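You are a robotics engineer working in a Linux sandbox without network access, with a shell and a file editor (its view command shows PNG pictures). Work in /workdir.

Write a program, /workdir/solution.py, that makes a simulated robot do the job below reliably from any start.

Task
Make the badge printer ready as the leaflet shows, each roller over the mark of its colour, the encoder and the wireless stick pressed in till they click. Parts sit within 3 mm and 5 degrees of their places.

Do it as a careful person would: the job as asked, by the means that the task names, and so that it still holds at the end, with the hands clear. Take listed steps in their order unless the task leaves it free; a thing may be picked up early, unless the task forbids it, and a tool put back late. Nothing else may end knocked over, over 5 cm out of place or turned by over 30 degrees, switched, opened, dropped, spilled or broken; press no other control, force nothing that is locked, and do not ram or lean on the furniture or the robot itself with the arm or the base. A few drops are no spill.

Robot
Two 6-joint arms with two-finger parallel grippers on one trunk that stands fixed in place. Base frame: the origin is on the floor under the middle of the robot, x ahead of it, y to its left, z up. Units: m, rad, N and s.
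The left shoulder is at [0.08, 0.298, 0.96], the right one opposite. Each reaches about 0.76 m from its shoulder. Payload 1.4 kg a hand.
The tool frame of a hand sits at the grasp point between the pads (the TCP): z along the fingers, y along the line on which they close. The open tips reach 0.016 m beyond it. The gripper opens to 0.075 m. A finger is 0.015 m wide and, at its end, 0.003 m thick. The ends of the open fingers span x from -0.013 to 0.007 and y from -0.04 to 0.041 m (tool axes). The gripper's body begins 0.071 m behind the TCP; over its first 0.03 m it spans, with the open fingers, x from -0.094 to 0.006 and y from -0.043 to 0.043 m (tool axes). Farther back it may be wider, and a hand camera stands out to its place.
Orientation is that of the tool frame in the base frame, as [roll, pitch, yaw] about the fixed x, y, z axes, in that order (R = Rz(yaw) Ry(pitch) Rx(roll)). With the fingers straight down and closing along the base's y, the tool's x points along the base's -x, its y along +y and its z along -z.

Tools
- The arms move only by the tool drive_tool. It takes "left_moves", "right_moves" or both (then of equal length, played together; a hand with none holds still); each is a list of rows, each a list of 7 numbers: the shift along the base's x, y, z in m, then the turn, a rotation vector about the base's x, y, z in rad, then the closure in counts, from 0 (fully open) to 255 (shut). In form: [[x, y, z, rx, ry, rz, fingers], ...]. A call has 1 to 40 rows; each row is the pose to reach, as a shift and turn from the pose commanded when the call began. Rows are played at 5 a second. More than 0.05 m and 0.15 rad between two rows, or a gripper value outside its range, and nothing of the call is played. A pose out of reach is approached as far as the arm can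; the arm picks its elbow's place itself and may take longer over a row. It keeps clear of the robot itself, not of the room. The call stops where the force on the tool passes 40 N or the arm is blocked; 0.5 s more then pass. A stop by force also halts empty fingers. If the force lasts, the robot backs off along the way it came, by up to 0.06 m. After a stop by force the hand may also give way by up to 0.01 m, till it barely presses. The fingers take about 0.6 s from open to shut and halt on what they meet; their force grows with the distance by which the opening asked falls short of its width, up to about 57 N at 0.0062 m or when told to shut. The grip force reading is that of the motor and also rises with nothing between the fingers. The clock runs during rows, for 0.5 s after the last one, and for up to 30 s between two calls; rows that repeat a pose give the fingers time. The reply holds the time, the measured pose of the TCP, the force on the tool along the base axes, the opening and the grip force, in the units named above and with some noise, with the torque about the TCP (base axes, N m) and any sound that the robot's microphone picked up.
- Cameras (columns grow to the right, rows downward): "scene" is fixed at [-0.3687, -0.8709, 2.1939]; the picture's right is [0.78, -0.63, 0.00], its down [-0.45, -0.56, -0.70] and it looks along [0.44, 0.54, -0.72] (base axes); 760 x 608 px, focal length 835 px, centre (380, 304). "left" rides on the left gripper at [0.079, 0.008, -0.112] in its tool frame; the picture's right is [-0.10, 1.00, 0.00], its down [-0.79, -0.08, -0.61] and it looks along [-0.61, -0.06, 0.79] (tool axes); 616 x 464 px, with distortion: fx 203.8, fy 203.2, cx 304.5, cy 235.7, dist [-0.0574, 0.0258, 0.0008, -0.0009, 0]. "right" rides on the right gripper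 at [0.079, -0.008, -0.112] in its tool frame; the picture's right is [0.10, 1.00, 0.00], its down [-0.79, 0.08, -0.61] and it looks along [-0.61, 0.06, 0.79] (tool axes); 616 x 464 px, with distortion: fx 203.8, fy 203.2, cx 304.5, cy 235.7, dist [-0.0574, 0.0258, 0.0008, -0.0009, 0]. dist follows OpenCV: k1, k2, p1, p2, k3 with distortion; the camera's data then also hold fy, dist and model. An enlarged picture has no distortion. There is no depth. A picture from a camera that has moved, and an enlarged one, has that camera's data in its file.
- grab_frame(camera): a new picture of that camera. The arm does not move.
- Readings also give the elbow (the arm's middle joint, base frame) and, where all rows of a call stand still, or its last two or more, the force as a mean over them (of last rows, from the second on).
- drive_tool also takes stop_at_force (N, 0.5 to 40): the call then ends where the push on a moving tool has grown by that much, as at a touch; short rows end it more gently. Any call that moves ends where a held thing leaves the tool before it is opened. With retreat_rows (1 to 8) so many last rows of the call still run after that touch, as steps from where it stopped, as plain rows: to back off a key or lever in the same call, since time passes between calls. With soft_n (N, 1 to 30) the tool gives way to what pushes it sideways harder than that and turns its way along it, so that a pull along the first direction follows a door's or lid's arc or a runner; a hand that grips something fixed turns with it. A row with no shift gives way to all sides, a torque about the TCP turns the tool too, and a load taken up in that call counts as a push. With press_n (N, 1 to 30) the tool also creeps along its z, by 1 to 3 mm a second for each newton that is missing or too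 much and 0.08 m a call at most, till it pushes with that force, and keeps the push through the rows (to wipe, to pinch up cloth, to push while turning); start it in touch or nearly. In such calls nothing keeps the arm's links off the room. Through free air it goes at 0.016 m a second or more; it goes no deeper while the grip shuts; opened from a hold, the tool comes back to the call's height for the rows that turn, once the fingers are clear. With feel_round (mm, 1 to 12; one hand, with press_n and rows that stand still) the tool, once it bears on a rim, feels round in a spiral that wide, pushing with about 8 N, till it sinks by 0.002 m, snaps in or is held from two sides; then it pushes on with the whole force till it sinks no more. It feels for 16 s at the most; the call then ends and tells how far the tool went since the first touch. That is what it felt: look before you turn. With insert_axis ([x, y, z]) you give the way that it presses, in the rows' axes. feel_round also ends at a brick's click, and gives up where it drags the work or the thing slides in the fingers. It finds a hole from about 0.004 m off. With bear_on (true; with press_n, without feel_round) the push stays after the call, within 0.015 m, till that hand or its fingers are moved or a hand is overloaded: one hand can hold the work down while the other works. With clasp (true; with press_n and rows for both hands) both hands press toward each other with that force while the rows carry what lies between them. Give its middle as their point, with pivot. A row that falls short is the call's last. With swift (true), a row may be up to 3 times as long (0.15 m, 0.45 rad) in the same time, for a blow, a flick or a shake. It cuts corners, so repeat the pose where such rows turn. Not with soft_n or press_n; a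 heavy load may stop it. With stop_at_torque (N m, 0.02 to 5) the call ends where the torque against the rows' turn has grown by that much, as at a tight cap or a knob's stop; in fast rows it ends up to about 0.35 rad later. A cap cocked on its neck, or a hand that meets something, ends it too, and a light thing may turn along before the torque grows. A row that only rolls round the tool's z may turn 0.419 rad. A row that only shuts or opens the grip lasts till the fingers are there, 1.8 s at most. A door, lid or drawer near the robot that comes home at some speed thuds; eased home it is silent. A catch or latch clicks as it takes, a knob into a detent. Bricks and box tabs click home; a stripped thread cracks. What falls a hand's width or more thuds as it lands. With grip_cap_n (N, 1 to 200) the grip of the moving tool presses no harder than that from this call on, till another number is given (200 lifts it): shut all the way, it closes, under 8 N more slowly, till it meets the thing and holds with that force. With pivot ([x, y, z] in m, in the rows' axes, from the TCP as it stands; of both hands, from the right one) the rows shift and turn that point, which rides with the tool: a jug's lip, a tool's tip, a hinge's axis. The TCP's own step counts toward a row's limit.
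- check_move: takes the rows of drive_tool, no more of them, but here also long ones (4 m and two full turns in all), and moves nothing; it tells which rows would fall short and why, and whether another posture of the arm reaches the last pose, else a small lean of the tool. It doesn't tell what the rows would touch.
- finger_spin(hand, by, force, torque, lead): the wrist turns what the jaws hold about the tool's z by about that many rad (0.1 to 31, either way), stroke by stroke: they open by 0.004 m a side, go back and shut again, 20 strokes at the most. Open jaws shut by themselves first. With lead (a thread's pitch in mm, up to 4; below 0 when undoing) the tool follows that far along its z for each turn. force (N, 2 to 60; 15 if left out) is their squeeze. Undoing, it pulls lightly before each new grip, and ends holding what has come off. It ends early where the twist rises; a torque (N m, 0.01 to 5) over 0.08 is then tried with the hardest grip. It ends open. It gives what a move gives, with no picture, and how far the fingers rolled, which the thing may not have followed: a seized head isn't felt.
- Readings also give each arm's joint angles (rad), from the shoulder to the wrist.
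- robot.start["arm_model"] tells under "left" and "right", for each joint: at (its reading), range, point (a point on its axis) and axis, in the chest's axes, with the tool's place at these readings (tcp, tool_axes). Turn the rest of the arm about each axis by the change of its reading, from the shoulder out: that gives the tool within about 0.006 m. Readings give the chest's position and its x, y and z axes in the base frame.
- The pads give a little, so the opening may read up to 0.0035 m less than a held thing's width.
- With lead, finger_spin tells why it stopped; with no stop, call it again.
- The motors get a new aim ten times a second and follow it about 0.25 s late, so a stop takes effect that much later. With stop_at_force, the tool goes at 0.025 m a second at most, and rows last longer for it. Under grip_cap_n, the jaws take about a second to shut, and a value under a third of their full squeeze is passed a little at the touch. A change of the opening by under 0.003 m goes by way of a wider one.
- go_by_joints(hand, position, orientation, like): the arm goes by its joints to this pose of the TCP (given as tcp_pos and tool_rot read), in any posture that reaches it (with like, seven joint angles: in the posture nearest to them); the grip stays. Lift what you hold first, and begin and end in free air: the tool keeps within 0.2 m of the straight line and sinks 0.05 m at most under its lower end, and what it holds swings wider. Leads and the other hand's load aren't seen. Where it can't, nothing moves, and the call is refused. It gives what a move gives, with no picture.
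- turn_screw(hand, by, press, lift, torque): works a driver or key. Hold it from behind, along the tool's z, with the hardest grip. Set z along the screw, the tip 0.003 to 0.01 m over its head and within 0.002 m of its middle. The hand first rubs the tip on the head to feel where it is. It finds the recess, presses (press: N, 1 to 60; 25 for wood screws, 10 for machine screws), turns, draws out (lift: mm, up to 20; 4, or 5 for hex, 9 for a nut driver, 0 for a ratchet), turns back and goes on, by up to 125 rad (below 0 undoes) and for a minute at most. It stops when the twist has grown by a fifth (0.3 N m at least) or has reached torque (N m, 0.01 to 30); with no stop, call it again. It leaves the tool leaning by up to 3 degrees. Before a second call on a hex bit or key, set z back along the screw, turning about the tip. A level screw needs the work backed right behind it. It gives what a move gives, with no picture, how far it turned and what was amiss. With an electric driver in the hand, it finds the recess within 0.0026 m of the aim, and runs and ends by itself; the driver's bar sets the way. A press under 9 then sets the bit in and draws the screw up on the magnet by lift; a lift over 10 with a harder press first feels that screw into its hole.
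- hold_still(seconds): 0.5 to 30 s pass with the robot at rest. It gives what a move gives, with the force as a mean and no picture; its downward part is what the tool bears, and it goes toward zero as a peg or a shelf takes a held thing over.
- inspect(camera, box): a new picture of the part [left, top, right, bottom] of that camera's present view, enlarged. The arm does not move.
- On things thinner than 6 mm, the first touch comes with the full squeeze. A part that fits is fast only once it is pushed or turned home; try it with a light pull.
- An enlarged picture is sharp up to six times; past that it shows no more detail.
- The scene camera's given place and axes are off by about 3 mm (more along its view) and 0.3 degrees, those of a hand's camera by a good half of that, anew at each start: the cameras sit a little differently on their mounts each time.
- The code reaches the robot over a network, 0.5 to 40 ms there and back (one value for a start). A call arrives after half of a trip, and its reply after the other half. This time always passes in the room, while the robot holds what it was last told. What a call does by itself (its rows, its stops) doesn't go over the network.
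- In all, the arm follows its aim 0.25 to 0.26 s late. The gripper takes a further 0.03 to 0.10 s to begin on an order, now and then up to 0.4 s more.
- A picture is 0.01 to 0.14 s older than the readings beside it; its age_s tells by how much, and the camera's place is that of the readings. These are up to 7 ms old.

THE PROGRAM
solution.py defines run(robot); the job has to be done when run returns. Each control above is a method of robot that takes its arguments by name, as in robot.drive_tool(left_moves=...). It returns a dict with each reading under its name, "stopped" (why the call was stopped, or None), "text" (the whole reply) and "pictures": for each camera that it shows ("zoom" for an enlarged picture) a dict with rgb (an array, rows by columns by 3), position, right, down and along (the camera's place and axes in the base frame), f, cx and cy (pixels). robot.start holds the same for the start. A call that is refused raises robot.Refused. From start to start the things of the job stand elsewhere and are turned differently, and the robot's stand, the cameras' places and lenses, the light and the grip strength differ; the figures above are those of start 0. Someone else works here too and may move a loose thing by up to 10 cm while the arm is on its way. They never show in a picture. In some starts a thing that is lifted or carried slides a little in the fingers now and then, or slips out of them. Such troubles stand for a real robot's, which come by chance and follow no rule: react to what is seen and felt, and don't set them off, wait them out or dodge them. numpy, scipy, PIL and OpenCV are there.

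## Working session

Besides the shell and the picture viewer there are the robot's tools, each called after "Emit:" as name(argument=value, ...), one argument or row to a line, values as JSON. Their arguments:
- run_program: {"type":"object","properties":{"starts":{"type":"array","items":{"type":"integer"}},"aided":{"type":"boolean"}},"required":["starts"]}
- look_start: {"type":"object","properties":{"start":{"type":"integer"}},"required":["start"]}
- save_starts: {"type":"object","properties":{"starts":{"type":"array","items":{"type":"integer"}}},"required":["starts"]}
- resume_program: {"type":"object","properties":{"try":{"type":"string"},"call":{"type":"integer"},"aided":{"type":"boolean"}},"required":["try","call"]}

Start 0 reads:
time: 0.0
left_tcp_pos: [0.2828, 0.2753, 0.9827]
left_tool_rot: [-3.126, 0.005, 3.138]
left_wrist_force: [-0.5, -0.1, 0.4]
left_ft_torque: [0.01, 0.04, -0.04]
left_finger_gap: 0.075
left_grip_force: 0.0
left_joint angles: [0.084, -0.023, 0.0, 1.836, 1.323, 1.557, 0.08]
left_elbow: [0.0741, 0.299, 1.2239]
right_tcp_pos: [0.3013, -0.3914, 0.9812]
right_tool_rot: [-3.136, -0.019, 3.126]
right_wrist_force: [0.3, 0.2, -0.1]
right_ft_torque: [-0.01, -0.01, 0.02]
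right_finger_gap: 0.075
right_grip_force: 0.1
right_joint angles: [-0.305, 0.12, 0.0, 1.696, 1.342, 1.581, -0.29]
right_elbow: [0.109, -0.316, 1.2221]
chest position: [0.0001, -0.0001, 0.96]
chest axes: [[1.0, -0.0004, 0.0], [0.0004, 1.0, 0.0], [0.0, 0.0, 1.0]]
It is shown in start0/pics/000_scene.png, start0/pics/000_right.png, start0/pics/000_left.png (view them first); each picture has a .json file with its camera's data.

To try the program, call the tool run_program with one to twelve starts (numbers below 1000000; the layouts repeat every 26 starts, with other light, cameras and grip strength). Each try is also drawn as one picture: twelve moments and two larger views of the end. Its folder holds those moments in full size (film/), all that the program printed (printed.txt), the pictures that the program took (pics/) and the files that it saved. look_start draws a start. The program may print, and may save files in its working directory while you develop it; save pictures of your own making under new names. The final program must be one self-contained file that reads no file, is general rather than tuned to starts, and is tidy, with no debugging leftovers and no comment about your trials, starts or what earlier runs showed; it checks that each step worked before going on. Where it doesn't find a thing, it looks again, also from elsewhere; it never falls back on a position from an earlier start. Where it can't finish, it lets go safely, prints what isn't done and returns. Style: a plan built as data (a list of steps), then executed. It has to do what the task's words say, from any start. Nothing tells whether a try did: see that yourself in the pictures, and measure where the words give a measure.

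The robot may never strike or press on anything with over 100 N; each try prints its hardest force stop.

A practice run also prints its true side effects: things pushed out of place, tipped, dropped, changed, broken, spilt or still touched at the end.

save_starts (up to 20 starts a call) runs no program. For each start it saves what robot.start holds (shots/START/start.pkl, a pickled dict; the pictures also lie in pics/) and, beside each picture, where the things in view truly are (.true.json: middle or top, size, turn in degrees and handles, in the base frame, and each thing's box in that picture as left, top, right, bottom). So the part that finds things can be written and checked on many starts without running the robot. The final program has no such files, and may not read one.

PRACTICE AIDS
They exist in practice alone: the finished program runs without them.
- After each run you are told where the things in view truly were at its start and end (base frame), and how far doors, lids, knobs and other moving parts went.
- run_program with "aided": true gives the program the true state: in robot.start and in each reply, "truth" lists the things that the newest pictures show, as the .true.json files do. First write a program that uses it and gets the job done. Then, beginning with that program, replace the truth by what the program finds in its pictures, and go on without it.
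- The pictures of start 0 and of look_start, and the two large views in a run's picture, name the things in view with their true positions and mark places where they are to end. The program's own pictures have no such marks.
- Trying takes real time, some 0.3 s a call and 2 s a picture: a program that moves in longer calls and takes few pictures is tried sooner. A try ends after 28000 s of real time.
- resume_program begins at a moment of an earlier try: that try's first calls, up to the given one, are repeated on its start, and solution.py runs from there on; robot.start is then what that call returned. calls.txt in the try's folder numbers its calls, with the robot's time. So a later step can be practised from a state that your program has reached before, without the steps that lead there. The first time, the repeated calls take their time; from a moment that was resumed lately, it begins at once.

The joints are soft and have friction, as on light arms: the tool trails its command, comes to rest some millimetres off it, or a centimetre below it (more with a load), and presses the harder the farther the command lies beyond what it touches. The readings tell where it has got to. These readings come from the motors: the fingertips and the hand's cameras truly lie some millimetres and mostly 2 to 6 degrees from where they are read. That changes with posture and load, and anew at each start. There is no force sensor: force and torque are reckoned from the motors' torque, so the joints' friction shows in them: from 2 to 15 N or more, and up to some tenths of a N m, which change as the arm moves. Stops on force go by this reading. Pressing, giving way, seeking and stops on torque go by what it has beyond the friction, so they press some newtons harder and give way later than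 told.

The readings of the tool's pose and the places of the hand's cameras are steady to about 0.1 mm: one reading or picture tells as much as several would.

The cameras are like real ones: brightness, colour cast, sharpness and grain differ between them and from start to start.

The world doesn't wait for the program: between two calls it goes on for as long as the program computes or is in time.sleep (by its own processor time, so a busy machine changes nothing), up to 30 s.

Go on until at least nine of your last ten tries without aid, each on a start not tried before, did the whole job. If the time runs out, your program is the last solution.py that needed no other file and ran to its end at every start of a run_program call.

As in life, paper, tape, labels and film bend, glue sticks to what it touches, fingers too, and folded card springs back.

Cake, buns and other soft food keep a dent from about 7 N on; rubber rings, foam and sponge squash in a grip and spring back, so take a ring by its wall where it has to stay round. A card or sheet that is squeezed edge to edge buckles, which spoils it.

```bash
cd /workdir; ls -laR . | head -50; cat start0/pics/*.json
```

```text
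.:
total 16
drwxr-xr-x  4 agent agent 4096 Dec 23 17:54 .
drwxr-xr-x 22 root  root  4096 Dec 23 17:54 ..
drwxr-xr-x  2 agent agent 4096 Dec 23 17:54 pics
drwxr-xr-x  3 agent agent 4096 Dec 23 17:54 start0

./pics:
total 8
drwxr-xr-x 2 agent agent 4096 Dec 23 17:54 .
drwxr-xr-x 4 agent agent 4096 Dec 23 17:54 ..

./start0:
total 12
drwxr-xr-x 3 agent agent 4096 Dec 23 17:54 .
drwxr-xr-x 4 agent agent 4096 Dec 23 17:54 ..
drwxr-xr-x 2 agent agent 4096 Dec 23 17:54 pics

./start0/pics:
total 1476
drwxr-xr-x 2 agent agent   4096 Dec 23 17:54 .
drwxr-xr-x 3 agent agent   4096 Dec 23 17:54 ..
-rw-r--r-- 1 agent agent    278 Jan  1  1970 000_left.json
-rw-r--r-- 1 agent agent 380266 Jan  1  1970 000_left.png
-rw-r--r-- 1 agent agent    278 Jan  1  1970 000_right.json
-rw-r--r-- 1 agent agent 436124 Jan  1  1970 000_right.png
-rw-r--r-- 1 agent agent    200 Jan  1  1970 000_scene.json
-rw-r--r-- 1 agent agent 670963 Jan  1  1970 000_scene.png
{"position": [0.2035, 0.2855, 1.0951], "right": [0.1011, 0.9947, -0.0146], "down": [0.7832, -0.0704, 0.6178], "along": [0.6136, -0.074, -0.7861], "f": 203.8, "cx": 304.5, "cy": 235.7, "fy": 203.2, "dist": [-0.0574, 0.0258, 0.0008, -0.0009, 0], "model": "radial", "age_s": 0.103}{"position": [0.2243, -0.3973, 1.0946], "right": [-0.0823, 0.9966, -0.0043], "down": [0.7992, 0.0685, 0.5972], "along": [0.5955, 0.0456, -0.802], "f": 203.8, "cx": 304.5, "cy": 235.7, "fy": 203.2, "dist": [-0.0574, 0.0258, 0.0008, -0.0009, 0], "model": "radial", "age_s": 0.113}{"position": [-0.3687, -0.8709, 2.1939], "right": [0.7802, -0.6256, 0.0], "down": [-0.4491, -0.5601, -0.6961], "along": [0.4355, 0.5431, -0.7179], "f": 835.2, "cx": 380.0, "cy": 304.0, "age_s": 0.104}
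```

View /workdir/start0/pics/000_scene.png

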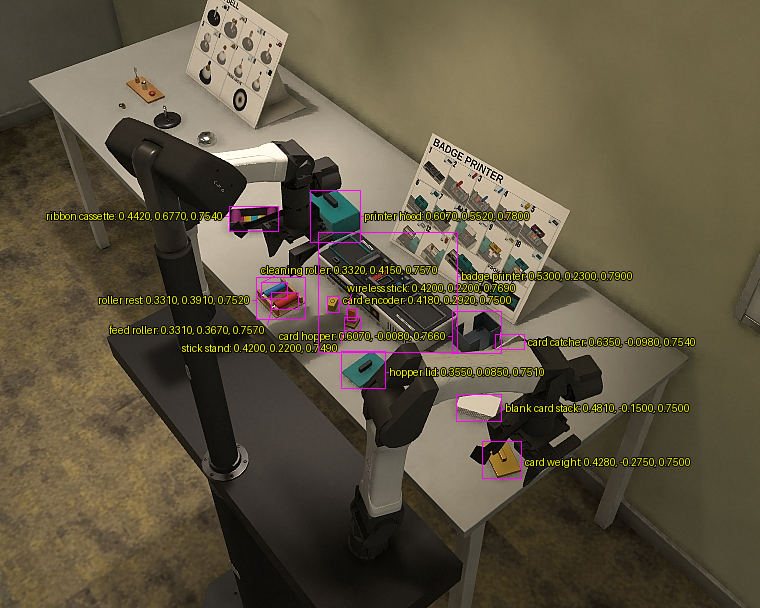

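View /workdir/start0/pics/000_right.png

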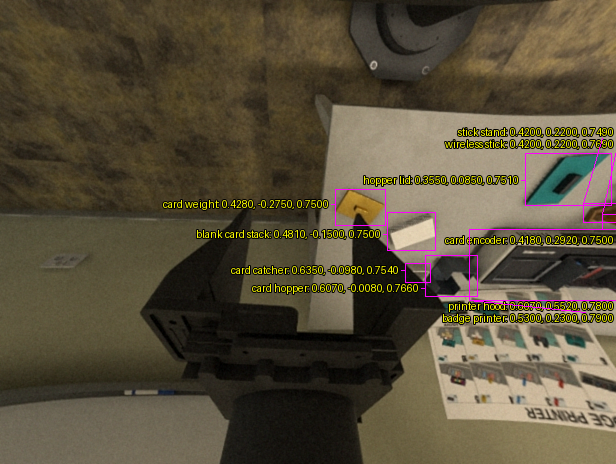

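View /workdir/start0/pics/000_left.png

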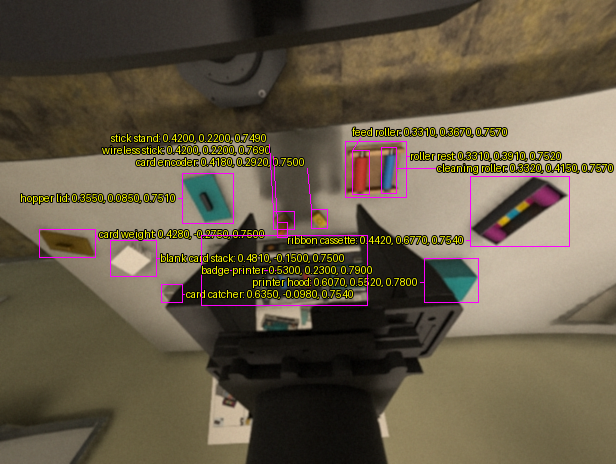

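Emit:
save_starts(
  starts=[0,1,2,3,4,5,6,7,8,9,10,11,12,13,14,15,16,17,18,19],
)

```text
shots/0: start.pkl, pics/000_scene.true.json, pics/000_right.true.json, pics/000_left.true.json
shots/1: start.pkl, pics/000_scene.true.json, pics/000_right.true.json, pics/000_left.true.json
shots/2: start.pkl, pics/000_scene.true.json, pics/000_right.true.json, pics/000_left.true.json
shots/3: start.pkl, pics/000_scene.true.json, pics/000_right.true.json, pics/000_left.true.json
shots/4: start.pkl, pics/000_scene.true.json, pics/000_right.true.json, pics/000_left.true.json
shots/5: start.pkl, pics/000_scene.true.json, pics/000_right.true.json, pics/000_left.true.json
shots/6: start.pkl, pics/000_scene.true.json, pics/000_right.true.json, pics/000_left.true.json
shots/7: start.pkl, pics/000_scene.true.json, pics/000_right.true.json, pics/000_left.true.json
shots/8: start.pkl, pics/000_scene.true.json, pics/000_right.true.json, pics/000_left.true.json
shots/9: start.pkl, pics/000_scene.true.json, pics/000_right.true.json, pics/000_left.true.json
shots/10: start.pkl, pics/000_scene.true.json, pics/000_right.true.json, pics/000_left.true.json
shots/11: start.pkl, pics/000_scene.true.json, pics/000_right.true.json, pics/000_left.true.json
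shots/12: start.pkl, pics/000_scene.true.json, pics/000_right.true.json, pics/000_left.true.json
shots/13: start.pkl, pics/000_scene.true.json, pics/000_right.true.json, pics/000_left.true.json
shots/14: start.pkl, pics/000_scene.true.json, pics/000_right.true.json, pics/000_left.true.json
shots/15: start.pkl, pics/000_scene.true.json, pics/000_right.true.json, pics/000_left.true.json
shots/16: start.pkl, pics/000_scene.true.json, pics/000_right.true.json, pics/000_left.true.json
shots/17: start.pkl, pics/000_scene.true.json, pics/000_right.true.json, pics/000_left.true.json
shots/18: start.pkl, pics/000_scene.true.json, pics/000_right.true.json, pics/000_left.true.json
shots/19: start.pkl, pics/000_scene.true.json, pics/000_right.true.json, pics/000_left.true.json
```

```bash
cd /workdir; cat > solution.py <<'E'
def run(robot):
    print(robot.start.keys())
    print(robot.start['text'])
    print(robot.start['arm_model'])
    for b in ([390,125,580,325],[400,140,500,220],[470,170,570,250],[385,200,485,280],[450,230,550,320],[300,220,470,350],[310,225,400,297],[380,270,470,342],[440,290,540,370],[220,180,370,300]):
        r=robot.inspect(camera='scene',box=b)
        print(r['text'], {k:v for k,v in r['pictures']['zoom'].items() if k!='rgb'}, r['pictures']['zoom']['rgb'].shape)
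E
nproc; free -g; python -V; python -c "import cv2,scipy,numpy;print(cv2.__version__,scipy.__version__,numpy.__version__)"; pip list 2>/dev/null
```

```text
2
               total        used        free      shared  buff/cache   available
Mem:               3           0           3           0           0           3
Swap:              0           0           0
Python 3.13.15
4.12.0 1.16.1 2.3.5
```

Emit:
run_program(
  starts=[0],
  aided=true,
)

```text
start 0: the program ran to its end; ended at 0 s after 10 calls; force stops 0; side effects: none; picture: runs/002_start0/film.png
truly, at the start (base frame, m): feed roller middle [0.331, 0.367, 0.757], turned -91.0 degrees; cleaning roller middle [0.332, 0.415, 0.757], turned -91.0 degrees; ribbon cassette middle [0.442, 0.677, 0.754], turned 147.0 degrees; printer hood middle [0.607, 0.552, 0.78], turned 86.0 degrees; card hopper middle [0.607, -0.008, 0.766], turned 177.0 degrees; blank card stack middle [0.481, -0.15, 0.75], turned 120.0 degrees; card weight middle [0.428, -0.275, 0.75], turned 68.0 degrees; hopper lid middle [0.355, 0.085, 0.751], turned -175.0 degrees; card catcher middle [0.635, -0.098, 0.754], turned 179.0 degrees; card encoder middle [0.418, 0.292, 0.75], turned -58.0 degrees; wireless stick middle [0.42, 0.22, 0.769], turned -63.0 degrees; roller rest middle [0.331, 0.391, 0.752], turned -91.0 degrees; stick stand middle [0.42, 0.22, 0.749], turned -63.0 degrees; badge printer middle [0.53, 0.23, 0.79], turned -90.0 degrees
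truly, at the end (base frame, m): feed roller middle [0.331, 0.367, 0.757], turned -91.0 degrees; cleaning roller middle [0.332, 0.415, 0.757], turned -91.0 degrees; ribbon cassette middle [0.442, 0.677, 0.754], turned 147.0 degrees; printer hood middle [0.607, 0.552, 0.78], turned 86.0 degrees; card hopper middle [0.607, -0.008, 0.766], turned 177.0 degrees; blank card stack middle [0.481, -0.15, 0.75], turned 120.0 degrees; card weight middle [0.428, -0.275, 0.75], turned 68.0 degrees; hopper lid middle [0.355, 0.085, 0.751], turned -175.0 degrees; card catcher middle [0.635, -0.098, 0.754], turned 179.0 degrees; card encoder middle [0.418, 0.292, 0.75], turned -58.0 degrees; wireless stick middle [0.42, 0.22, 0.769], turned -63.0 degrees; roller rest middle [0.331, 0.391, 0.752], turned -91.0 degrees; stick stand middle [0.42, 0.22, 0.749], turned -63.0 degrees; badge printer middle [0.53, 0.23, 0.79], turned -90.0 degrees
long': array([ 0.4355,  0.5431, -0.7179]), 'f': 6347.8, 'cx': -152.0, 'cy': 1246.4, 'age_s': 0.128} (608, 760, 3)
7.60 times; it has an f, cx and cy of its own {'position': array([-0.3687, -0.8709,  2.1939]), 'right': array([ 0.7802, -0.6256,  0.    ]), 'down': array([-0.4491, -0.5601, -0.6961]), 'along': array([ 0.4355,  0.5431, -0.7179]), 'f': 6347.8, 'cx': -684.0, 'cy': 1018.4, 'age_s': 0.111} (608, 760, 3)
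7.60 times; it has an f, cx and cy of its own {'position': array([-0.3687, -0.8709,  2.1939]), 'right': array([ 0.7802, -0.6256,  0.    ]), 'down': array([-0.4491, -0.5601, -0.6961]), 'along': array([ 0.4355,  0.5431, -0.7179]), 'f': 6347.8, 'cx': -38.0, 'cy': 790.4, 'age_s': 0.118} (608, 760, 3)
6.76 times; it has an f, cx and cy of its own {'position': array([-0.3687, -0.8709,  2.1939]), 'right': array([ 0.7802, -0.6256,  0.    ]), 'down': array([-0.4491, -0.5601, -0.6961]), 'along': array([ 0.4355,  0.5431, -0.7179]), 'f': 5642.5, 'cx': -430.7, 'cy': 499.9, 'age_s': 0.124} (608, 760, 3)
4.47 times; it has an f, cx and cy of its own {'position': array([-0.3687, -0.8709,  2.1939]), 'right': array([ 0.7802, -0.6256,  0.    ]), 'down': array([-0.4491, -0.5601, -0.6961]), 'along': array([ 0.4355,  0.5431, -0.7179]), 'f': 3734.0, 'cx': 357.6, 'cy': 388.9, 'age_s': 0.121} (608, 760, 3)
8.44 times; it has an f, cx and cy of its own {'position': array([-0.3687, -0.8709,  2.1939]), 'right': array([ 0.7802, -0.6256,  0.    ]), 'down': array([-0.4491, -0.5601, -0.6961]), 'along': array([ 0.4355,  0.5431, -0.7179]), 'f': 7053.1, 'cx': 591.1, 'cy': 667.1, 'age_s': 0.127} (608, 760, 3)
8.44 times; it has an f, cx and cy of its own {'position': array([-0.3687, -0.8709,  2.1939]), 'right': array([ 0.7802, -0.6256,  0.    ]), 'down': array([-0.4491, -0.5601, -0.6961]), 'along': array([ 0.4355,  0.5431, -0.7179]), 'f': 7053.1, 'cx': 0.0, 'cy': 287.1, 'age_s': 0.111} (608, 760, 3)
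7.60 times; it has an f, cx and cy of its own {'position': array([-0.3687, -0.8709,  2.1939]), 'right': array([ 0.7802, -0.6256,  0.    ]), 'down': array([-0.4491, -0.5601, -0.6961]), 'along': array([ 0.4355,  0.5431, -0.7179]), 'f': 6347.8, 'cx': -456.0, 'cy': 106.4, 'age_s': 0.117} (608, 760, 3)
5.07 times; it has an f, cx and cy of its own {'position': array([-0.3687, -0.8709,  2.1939]), 'right': array([ 0.7802, -0.6256,  0.    ]), 'down': array([-0.4491, -0.5601, -0.6961]), 'along': array([ 0.4355,  0.5431, -0.7179]), 'f': 4231.8, 'cx': 810.7, 'cy': 628.3, 'age_s': 0.134} (608, 760, 3)
```

```bash
cd /workdir; ls -R runs/002_start0; head -c 5000 runs/002_start0/printed.txt; cat shots/0/pics/000_scene.true.json; ls shots/0/pics
```

```text
runs/002_start0:
calls.txt
film
film.png
pics
printed.txt
solution.py

runs/002_start0/film:
00_0s.png
01_0s.png
02_0s.png
03_0s.png
04_0s.png
05_0s.png
06_0s.png
07_0s.png
08_0s.png
09_0s.png
10_0s.png
11_0s.png

runs/002_start0/pics:
000_left.json
000_left.png
000_right.json
000_right.png
000_scene.json
000_scene.png
001_zoom.json
001_zoom.png
002_zoom.json
002_zoom.png
003_zoom.json
003_zoom.png
004_zoom.json
004_zoom.png
005_zoom.json
005_zoom.png
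006_zoom.json
006_zoom.png
007_zoom.json
007_zoom.png
008_zoom.json
008_zoom.png
009_zoom.json
009_zoom.png
010_zoom.json
010_zoom.png
dict_keys(['stopped', 'text', 'time', 'left_tcp_pos', 'left_tool_rot', 'left_wrist_force', 'left_ft_torque', 'left_finger_gap', 'left_grip_force', 'left_joint angles', 'left_elbow', 'right_tcp_pos', 'right_tool_rot', 'right_wrist_force', 'right_ft_torque', 'right_finger_gap', 'right_grip_force', 'right_joint angles', 'right_elbow', 'chest position', 'chest axes', 'truth', 'pictures', 'arm_model'])
time: 0.0
left_tcp_pos: [0.2828, 0.2753, 0.9827]
left_tool_rot: [-3.126, 0.005, 3.138]
left_wrist_force: [-0.5, -0.1, 0.4]
left_ft_torque: [0.01, 0.04, -0.04]
left_finger_gap: 0.075
left_grip_force: 0.0
left_joint angles: [0.084, -0.023, 0.0, 1.836, 1.323, 1.557, 0.08]
left_elbow: [0.0741, 0.299, 1.2239]
right_tcp_pos: [0.3013, -0.3914, 0.9812]
right_tool_rot: [-3.136, -0.019, 3.126]
right_wrist_force: [0.3, 0.2, -0.1]
right_ft_torque: [-0.01, -0.01, 0.02]
right_finger_gap: 0.075
right_grip_force: 0.1
right_joint angles: [-0.305, 0.12, 0.0, 1.696, 1.342, 1.581, -0.29]
right_elbow: [0.109, -0.316, 1.2221]
chest position: [0.0001, -0.0001, 0.96]
chest axes: [[1.0, -0.0004, 0.0], [0.0004, 1.0, 0.0], [0.0, 0.0, 1.0]]
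{'left': {'at': [0.08325, -0.02269, 0.0, 1.83574, 1.32226, 1.55631, 0.07959], 'range': [[-2.58309, 3.01942], [-1.53589, 2.05949], [0.0, 0.0], [0.03491, 3.05433], [-1.53589, 1.53589], [0.03491, 3.10669], [-2.05949, 2.05949]], 'point': [[0.06, 0.3, -0.0409], [0.0799, 0.2983, 0.0], [0.0799, 0.2983, 0.0], [0.0739, 0.2988, 0.2639], [0.3253, 0.2778, 0.2634], [0.3651, 0.2745, 0.1897], [0.326, 0.2773, 0.1541]], 'axis': [[0.0, 0.0, -1.0], [0.0831, 0.9965, 0.0], [0.0, 0.0, 0.0], [0.0831, 0.9965, 0.0], [0.0831, 0.9965, 0.0], [0.9965, -0.0831, 0.0063], [-0.0051, 0.015, 0.9999]], 'slides': [False, False, False, False, False, False, False], 'tcp': [0.2826, 0.2755, 0.0229], 'tool_axes': [[-1.0, 0.0036, -0.0051], [0.0037, 0.9999, -0.015], [0.0051, -0.015, -0.9999]]}, 'right': {'at': [-0.30543, 0.12078, 0.0, 1.69559, 1.34216, 1.58179, -0.29007], 'range': [[-2.58309, 3.01942], [-1.53589, 2.05949], [0.0, 0.0], [0.03491, 3.05433], [-1.53589, 1.53589], [0.03491, 3.10669], [-2.05949, 2.05949]], 'point': [[0.06, -0.3, -0.0409], [0.0791, -0.306, 0.0], [0.0791, -0.306, 0.0], [0.1094, -0.3156, 0.2621], [0.35, -0.3914, 0.2607], [0.3865, -0.4029, 0.1861], [0.3481, -0.3912, 0.1514]], 'axis': [[0.0, 0.0, 1.0], [0.3006, 0.9537, 0.0], [0.0, 0.0, 0.0], [0.3006, 0.9537, 0.0], [0.3006, 0.9537, 0.0], [-0.9536, 0.3006, 0.0169], [-0.0194, -0.0055, -0.9998]], 'slides': [False, False, False, False, False, False, False], 'tcp': [0.3016, -0.3913, 0.0213], 'tool_axes': [[-0.9997, 0.0152, 0.0193], [0.0151, 0.9999, -0.0058], [-0.0194, -0.0055, -0.9998]]}}
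3.04 times; it has an f, cx and cy of its own {'position': array([-0.3687, -0.8709,  2.1939]), 'right': array([ 0.7802, -0.6256,  0.    ]), 'down': array([-0.4491, -0.5601, -0.6961]), 'along': array([ 0.4355,  0.5431, -0.7179]), 'f': 2539.1, 'cx': 60.8, 'cy': 544.2, 'age_s': 0.121} (608, 760, 3)
7.60 times; it has an f, cx and cy of its own {'position': array([-0.3687, -0.8709,  2.1939]), 'right': array([ 0.7802, -0.6256,  0.    ]), 'down': array([-0.4491, -0.5601, -0.6961]), 'along': array([ 0.4355,  0.5431, -0.7179]), 'f': 6347.8, 'cx': -152.0, 'cy': 1246.4, 'age_s': 0.128} (608, 760, 3)
7.60 times; it has an f, cx and cy of its own {'position': array([-0.3687, -0.8709,  2.1939]), 'right': array([ 0.7802, -0.6256,  0.    ]), 'down': array([-0.4491, -0.5601, -0.6961]), 'along': array([ 0.4355,  0.5431, -0.7179]), 'f': 6347.8, 'cx': -684.0, 'cy': 1018.4, 'age_s': 0.111} (608, 760, 3)
7.60 times; it has an f, cx and cy of its own {'position': array([-0.3687, -0.8709,  2.1939]), 'right': array([ 0.7802, -0.6256,  0.    ]), 'down': array([-0.4491, -0.5601, -0.6961]), 'along': array([ 0.4355,  0.5431, -0.7179]), 'f': 6347.8, 'cx': -38.0, 'cy': 790.4, 'age_s': 0.118} (608, 760, 3)
6.76 times; it has an f, cx and cy of its own {'position': array([-0.3687, -0.8709,  2.1939]), 'right': array([ 0.7802, -0.6256,  0.    ]), 'down': array([-0.4491, -0.5601, -0.6961]), 'along': array([ 0.4355,  0.5431, -0.7179]), 'f': 5642.5, 'cx': -430.7, 'cy': 499.9, 'age_s': 0.124} (608, 760, 3)
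4.47 times; it has an f, cx and cy of its own {'position': array([-0.3687, -0.8709,  2.1939]), 'right': array([ 0.7802, -0.6256,  0.    ]), 'down': array([-0.4491, -0.5601, -0.6961]), 'along': array([ 0.4355,  0.5431, -0.7179]), 'f': 3734.0, 'cx': 357.6, 'cy': 388.9, 'age_s': 0.121} (608, 760, 3)
8.44 times; it has an f, cx and cy of its own {'position': array([-0.3687, -0.8709,  2.1939]), 'right': array([ 0.7802, -0.6256,  0.    ]), 'down': array([-0.4491, -0.5601, -0.6961]), 'along': array([ 0.4355,  0.5431, -0.7179]), 'f': 7053.1, 'cx': 591.1, 'cy': 667.1, 'age_s': 0.127} (608, 760, 3)
8.44 times; it has an f, cx and cy of its own {'position': array([-0.3687, -0.8709,  2.1939]), 'right': array([ 0.7802, -0.6256,  0.    ]), 'down': array([-0.4491, -0.5601, -0.6961]), 'along': array([ 0.4355,  0.5431, -0.7179]), 'f': 7053.1, 'cx': 0{"time_s": 0.0, "things": [{"name": "feed roller", "centre": [0.331, 0.367, 0.757], "size": [0.022, 0.076, 0.022], "yaw": -91.0, "tilt": 13, "foot_top_z": [0.744, 0.77], "box": [271, 292, 298, 309]}, {"name": "cleaning roller", "centre": [0.332, 0.415, 0.757], "size": [0.016, 0.076, 0.016], "yaw": -91.0, "tilt": 12, "foot_top_z": [0.747, 0.766], "box": [261, 282, 287, 298]}, {"name": "ribbon cassette", "centre": [0.442, 0.677, 0.754], "size": [0.13, 0.058, 0.028], "yaw": 147.0, "tilt": 0, "foot_top_z": [0.74, 0.768], "box": [229, 206, 278, 231]}, {"name": "printer hood", "centre": [0.607, 0.552, 0.78], "size": [0.146, 0.086, 0.08], "yaw": 86.0, "tilt": 0, "foot_top_z": [0.74, 0.82], "box": [310, 190, 360, 242]}, {"name": "card hopper", "centre": [0.607, -0.008, 0.766], "size": [0.093, 0.06, 0.052], "yaw": 177.0, "tilt": 0, "foot_top_z": [0.74, 0.792], "box": [452, 311, 501, 353]}, {"name": "blank card stack", "centre": [0.481, -0.15, 0.75], "size":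 [0.086, 0.054, 0.02], "yaw": 120.0, "tilt": 0, "foot_top_z": [0.74, 0.76], "box": [456, 394, 501, 421]}, {"name": "card weight", "centre": [0.428, -0.275, 0.75], "size": [0.082, 0.052, 0.02], "yaw": 68.0, "tilt": 0, "foot_top_z": [0.74, 0.76], "box": [482, 441, 521, 478]}, {"name": "hopper lid", "centre": [0.355, 0.085, 0.751], "size": [0.093, 0.06, 0.023], "yaw": -175.0, "tilt": 0, "foot_top_z": [0.74, 0.763], "box": [341, 351, 385, 388]}, {"name": "card catcher", "centre": [0.635, -0.098, 0.754], "size": [0.096, 0.06, 0.028], "yaw": 179.0, "tilt": 0, "foot_top_z": [0.74, 0.768], "box": [495, 334, 524, 349]}, {"name": "card encoder", "centre": [0.418, 0.292, 0.75], "size": [0.018, 0.03, 0.02], "yaw": -58.0, "tilt": 0, "foot_top_z": [0.74, 0.76], "box": [327, 296, 339, 312]}, {"name": "wireless stick", "centre": [0.42, 0.22, 0.769], "size": [0.018, 0.009, 0.038], "yaw": -63.0, "tilt": 0, "foot_top_z": [0.75, 0.788], "box": [347, 308, 356, 320]}, {"name": "roller rest", "centre": [0.331, 0.391, 0.752], "size": [0.092, 0.084, 0.024], "yaw": -91.0, "tilt": 0, "foot_top_z": [0.74, 0.764], "box": [256, 277, 305, 319]}, {"name": "stick stand", "centre": [0.42, 0.22, 0.749], "size": [0.029, 0.033, 0.018], "yaw": -63.0, "tilt": 0, "foot_top_z": [0.74, 0.758], "box": [344, 317, 360, 330]}, {"name": "badge printer", "centre": [0.53, 0.23, 0.79], "size": [0.376, 0.132, 0.1], "yaw": -90.0, "tilt": 0, "foot_top_z": [0.74, 0.84], "box": [318, 232, 457, 352]}]}000_left.json
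000_left.png
000_left.true.json
000_right.json
000_right.png
000_right.true.json
000_scene.json
000_scene.png
000_scene.true.json
```

View /workdir/runs/002_start0/pics/001_zoom.png

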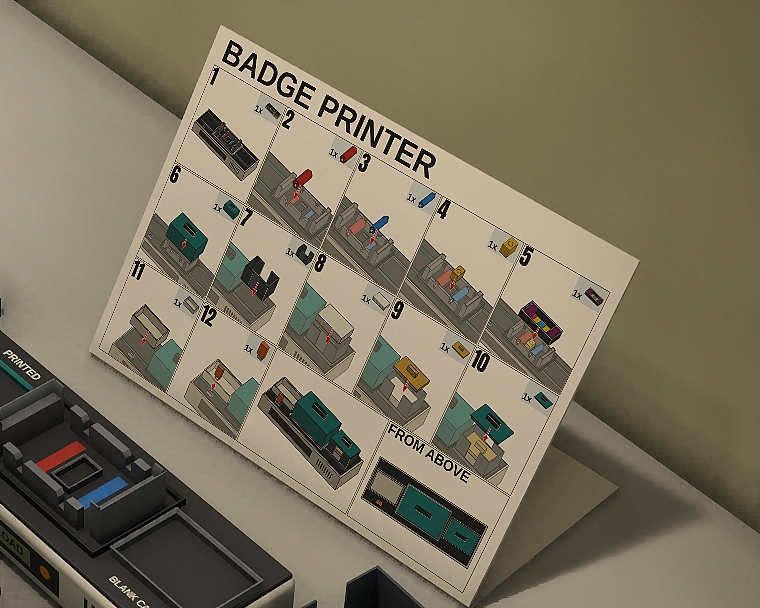

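View /workdir/runs/002_start0/pics/002_zoom.png

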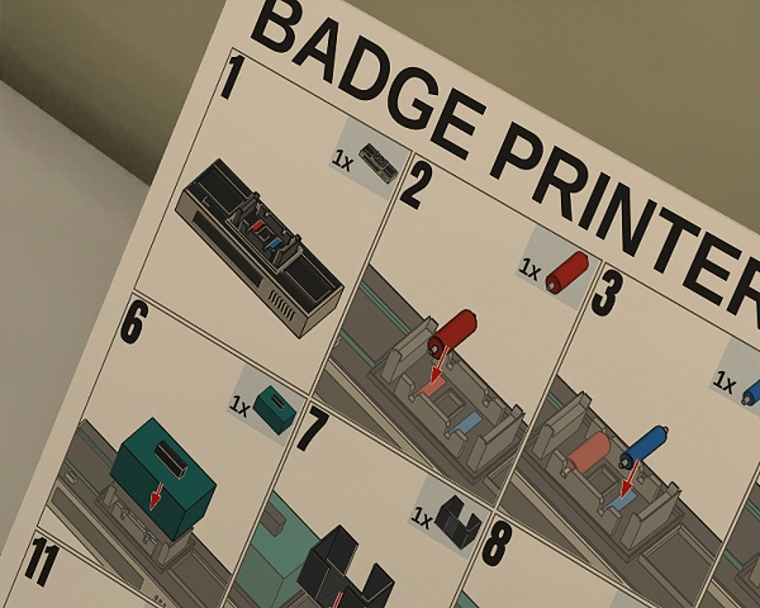

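View /workdir/runs/002_start0/pics/003_zoom.png

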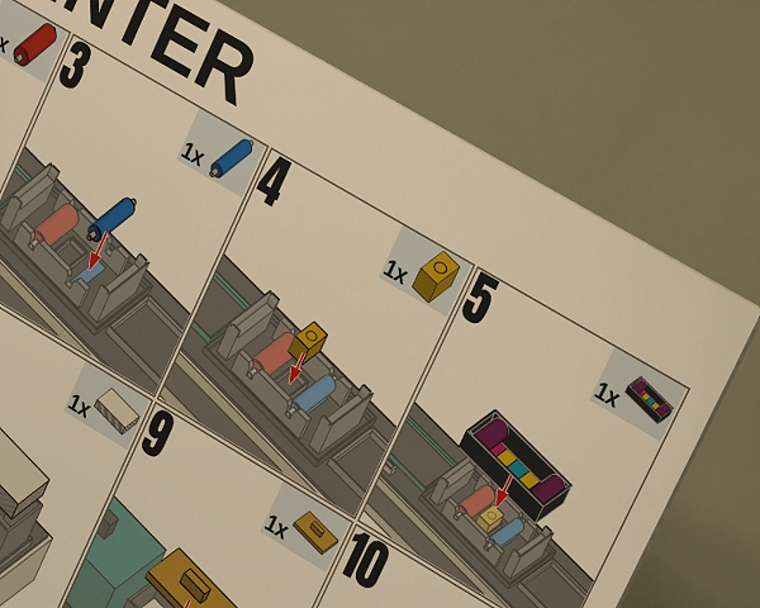

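View /workdir/runs/002_start0/pics/004_zoom.png

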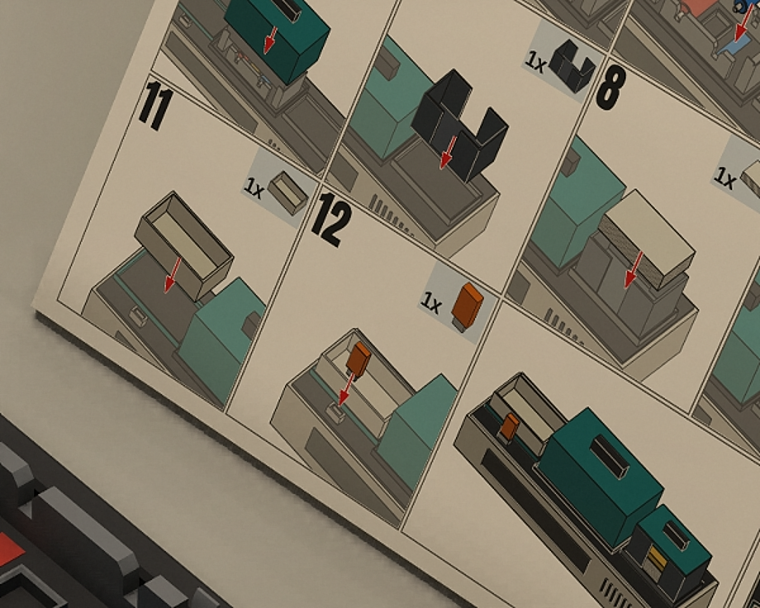

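View /workdir/runs/002_start0/pics/005_zoom.png

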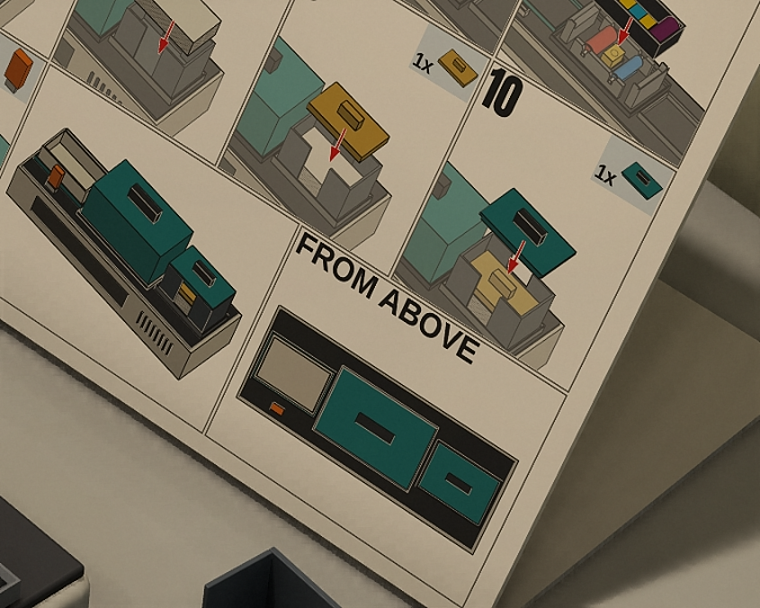

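View /workdir/runs/002_start0/pics/006_zoom.png

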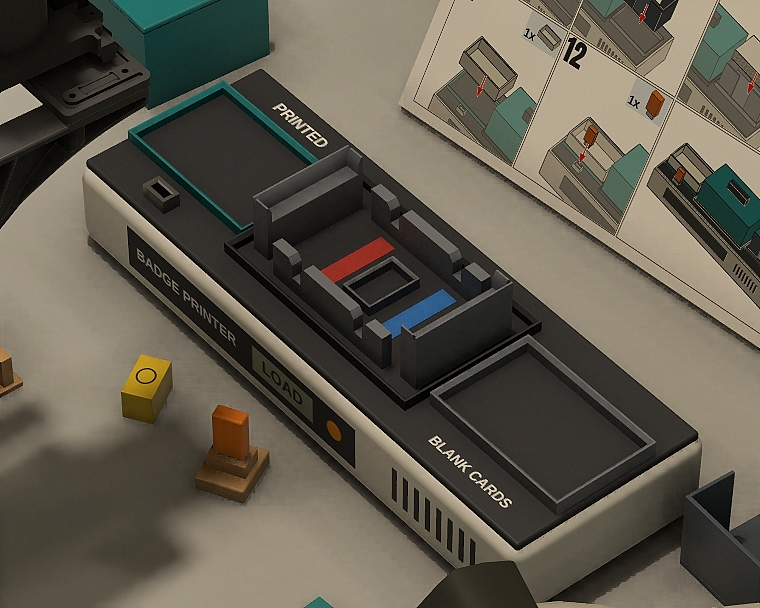

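View /workdir/runs/002_start0/pics/007_zoom.png

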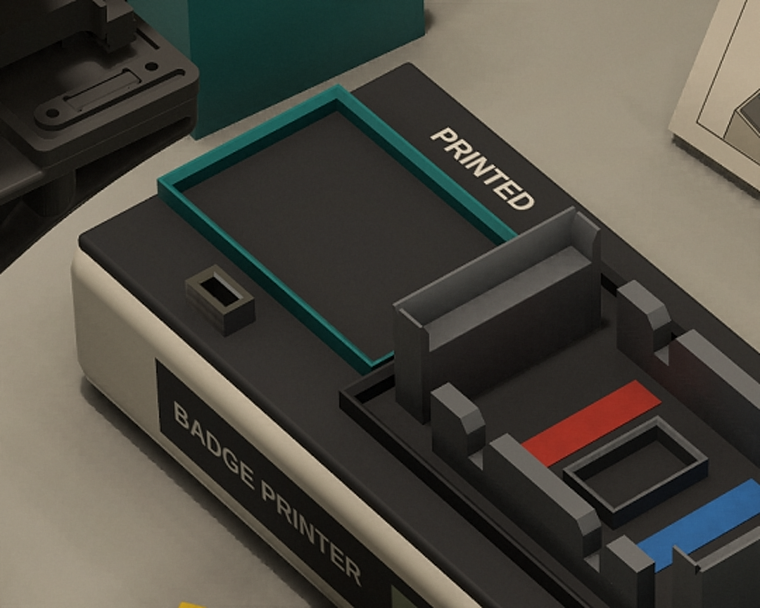

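View /workdir/runs/002_start0/pics/008_zoom.png

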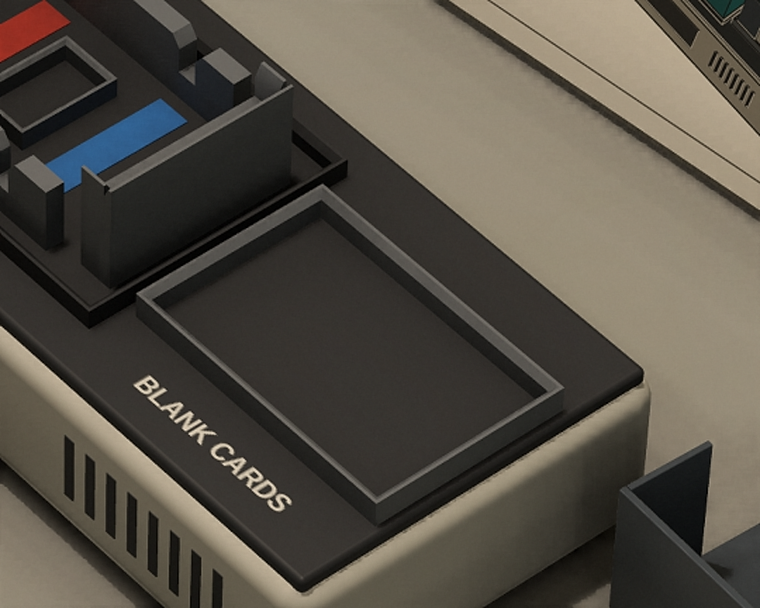

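View /workdir/runs/002_start0/pics/009_zoom.png

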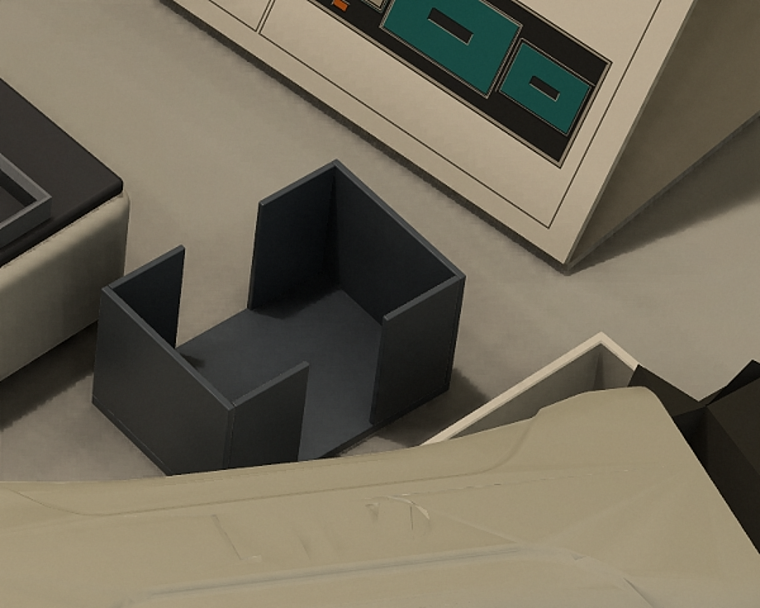

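View /workdir/runs/002_start0/pics/010_zoom.png

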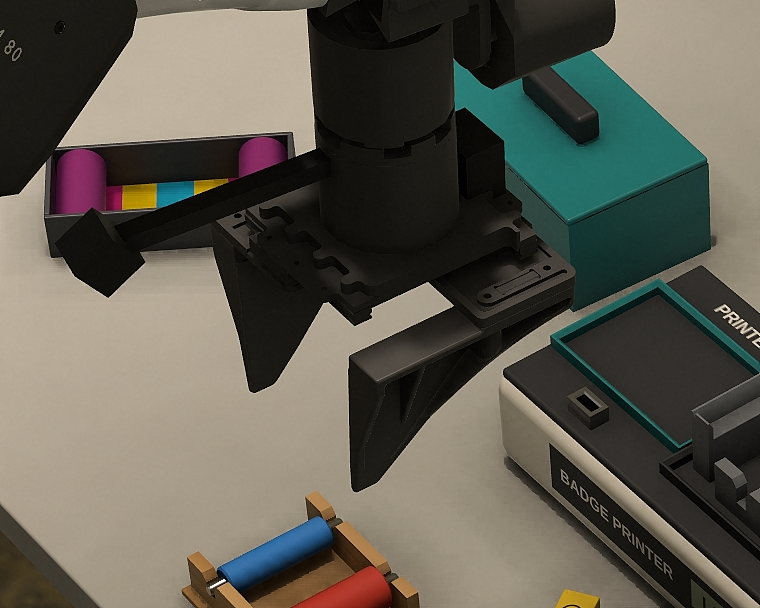

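View /workdir/runs/002_start0/film.png

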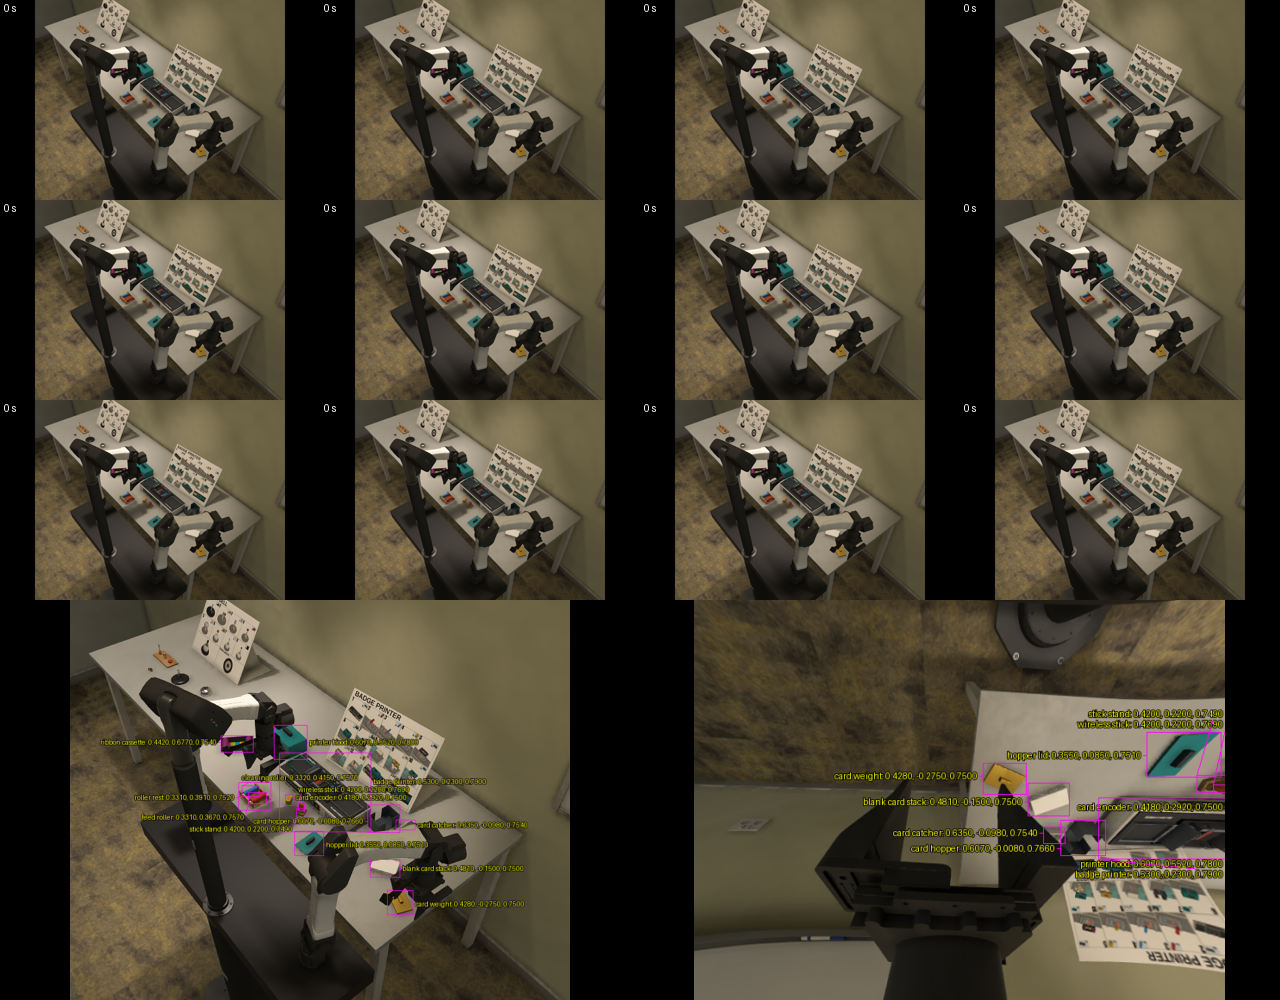

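Emit:
save_starts(
  starts=[26,27,28,29,30,31,32,33,34,35,36,37,38,39,40,41,42,43,44,45],
)

```text
shots/26: start.pkl, pics/000_scene.true.json, pics/000_right.true.json, pics/000_left.true.json
shots/27: start.pkl, pics/000_scene.true.json, pics/000_right.true.json, pics/000_left.true.json
shots/28: start.pkl, pics/000_scene.true.json, pics/000_right.true.json, pics/000_left.true.json
shots/29: start.pkl, pics/000_scene.true.json, pics/000_right.true.json, pics/000_left.true.json
shots/30: start.pkl, pics/000_scene.true.json, pics/000_right.true.json, pics/000_left.true.json
shots/31: start.pkl, pics/000_scene.true.json, pics/000_right.true.json, pics/000_left.true.json
shots/32: start.pkl, pics/000_scene.true.json, pics/000_right.true.json, pics/000_left.true.json
shots/33: start.pkl, pics/000_scene.true.json, pics/000_right.true.json, pics/000_left.true.json
shots/34: start.pkl, pics/000_scene.true.json, pics/000_right.true.json, pics/000_left.true.json
shots/35: start.pkl, pics/000_scene.true.json, pics/000_right.true.json, pics/000_left.true.json
shots/36: start.pkl, pics/000_scene.true.json, pics/000_right.true.json, pics/000_left.true.json
shots/37: start.pkl, pics/000_scene.true.json, pics/000_right.true.json, pics/000_left.true.json
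shots/38: start.pkl, pics/000_scene.true.json, pics/000_right.true.json, pics/000_left.true.json
shots/39: start.pkl, pics/000_scene.true.json, pics/000_right.true.json, pics/000_left.true.json
shots/40: start.pkl, pics/000_scene.true.json, pics/000_right.true.json, pics/000_left.true.json
shots/41: start.pkl, pics/000_scene.true.json, pics/000_right.true.json, pics/000_left.true.json
shots/42: start.pkl, pics/000_scene.true.json, pics/000_right.true.json, pics/000_left.true.json
shots/43: start.pkl, pics/000_scene.true.json, pics/000_right.true.json, pics/000_left.true.json
shots/44: start.pkl, pics/000_scene.true.json, pics/000_right.true.json, pics/000_left.true.json
shots/45: start.pkl, pics/000_scene.true.json, pics/000_right.true.json, pics/000_left.true.json
```

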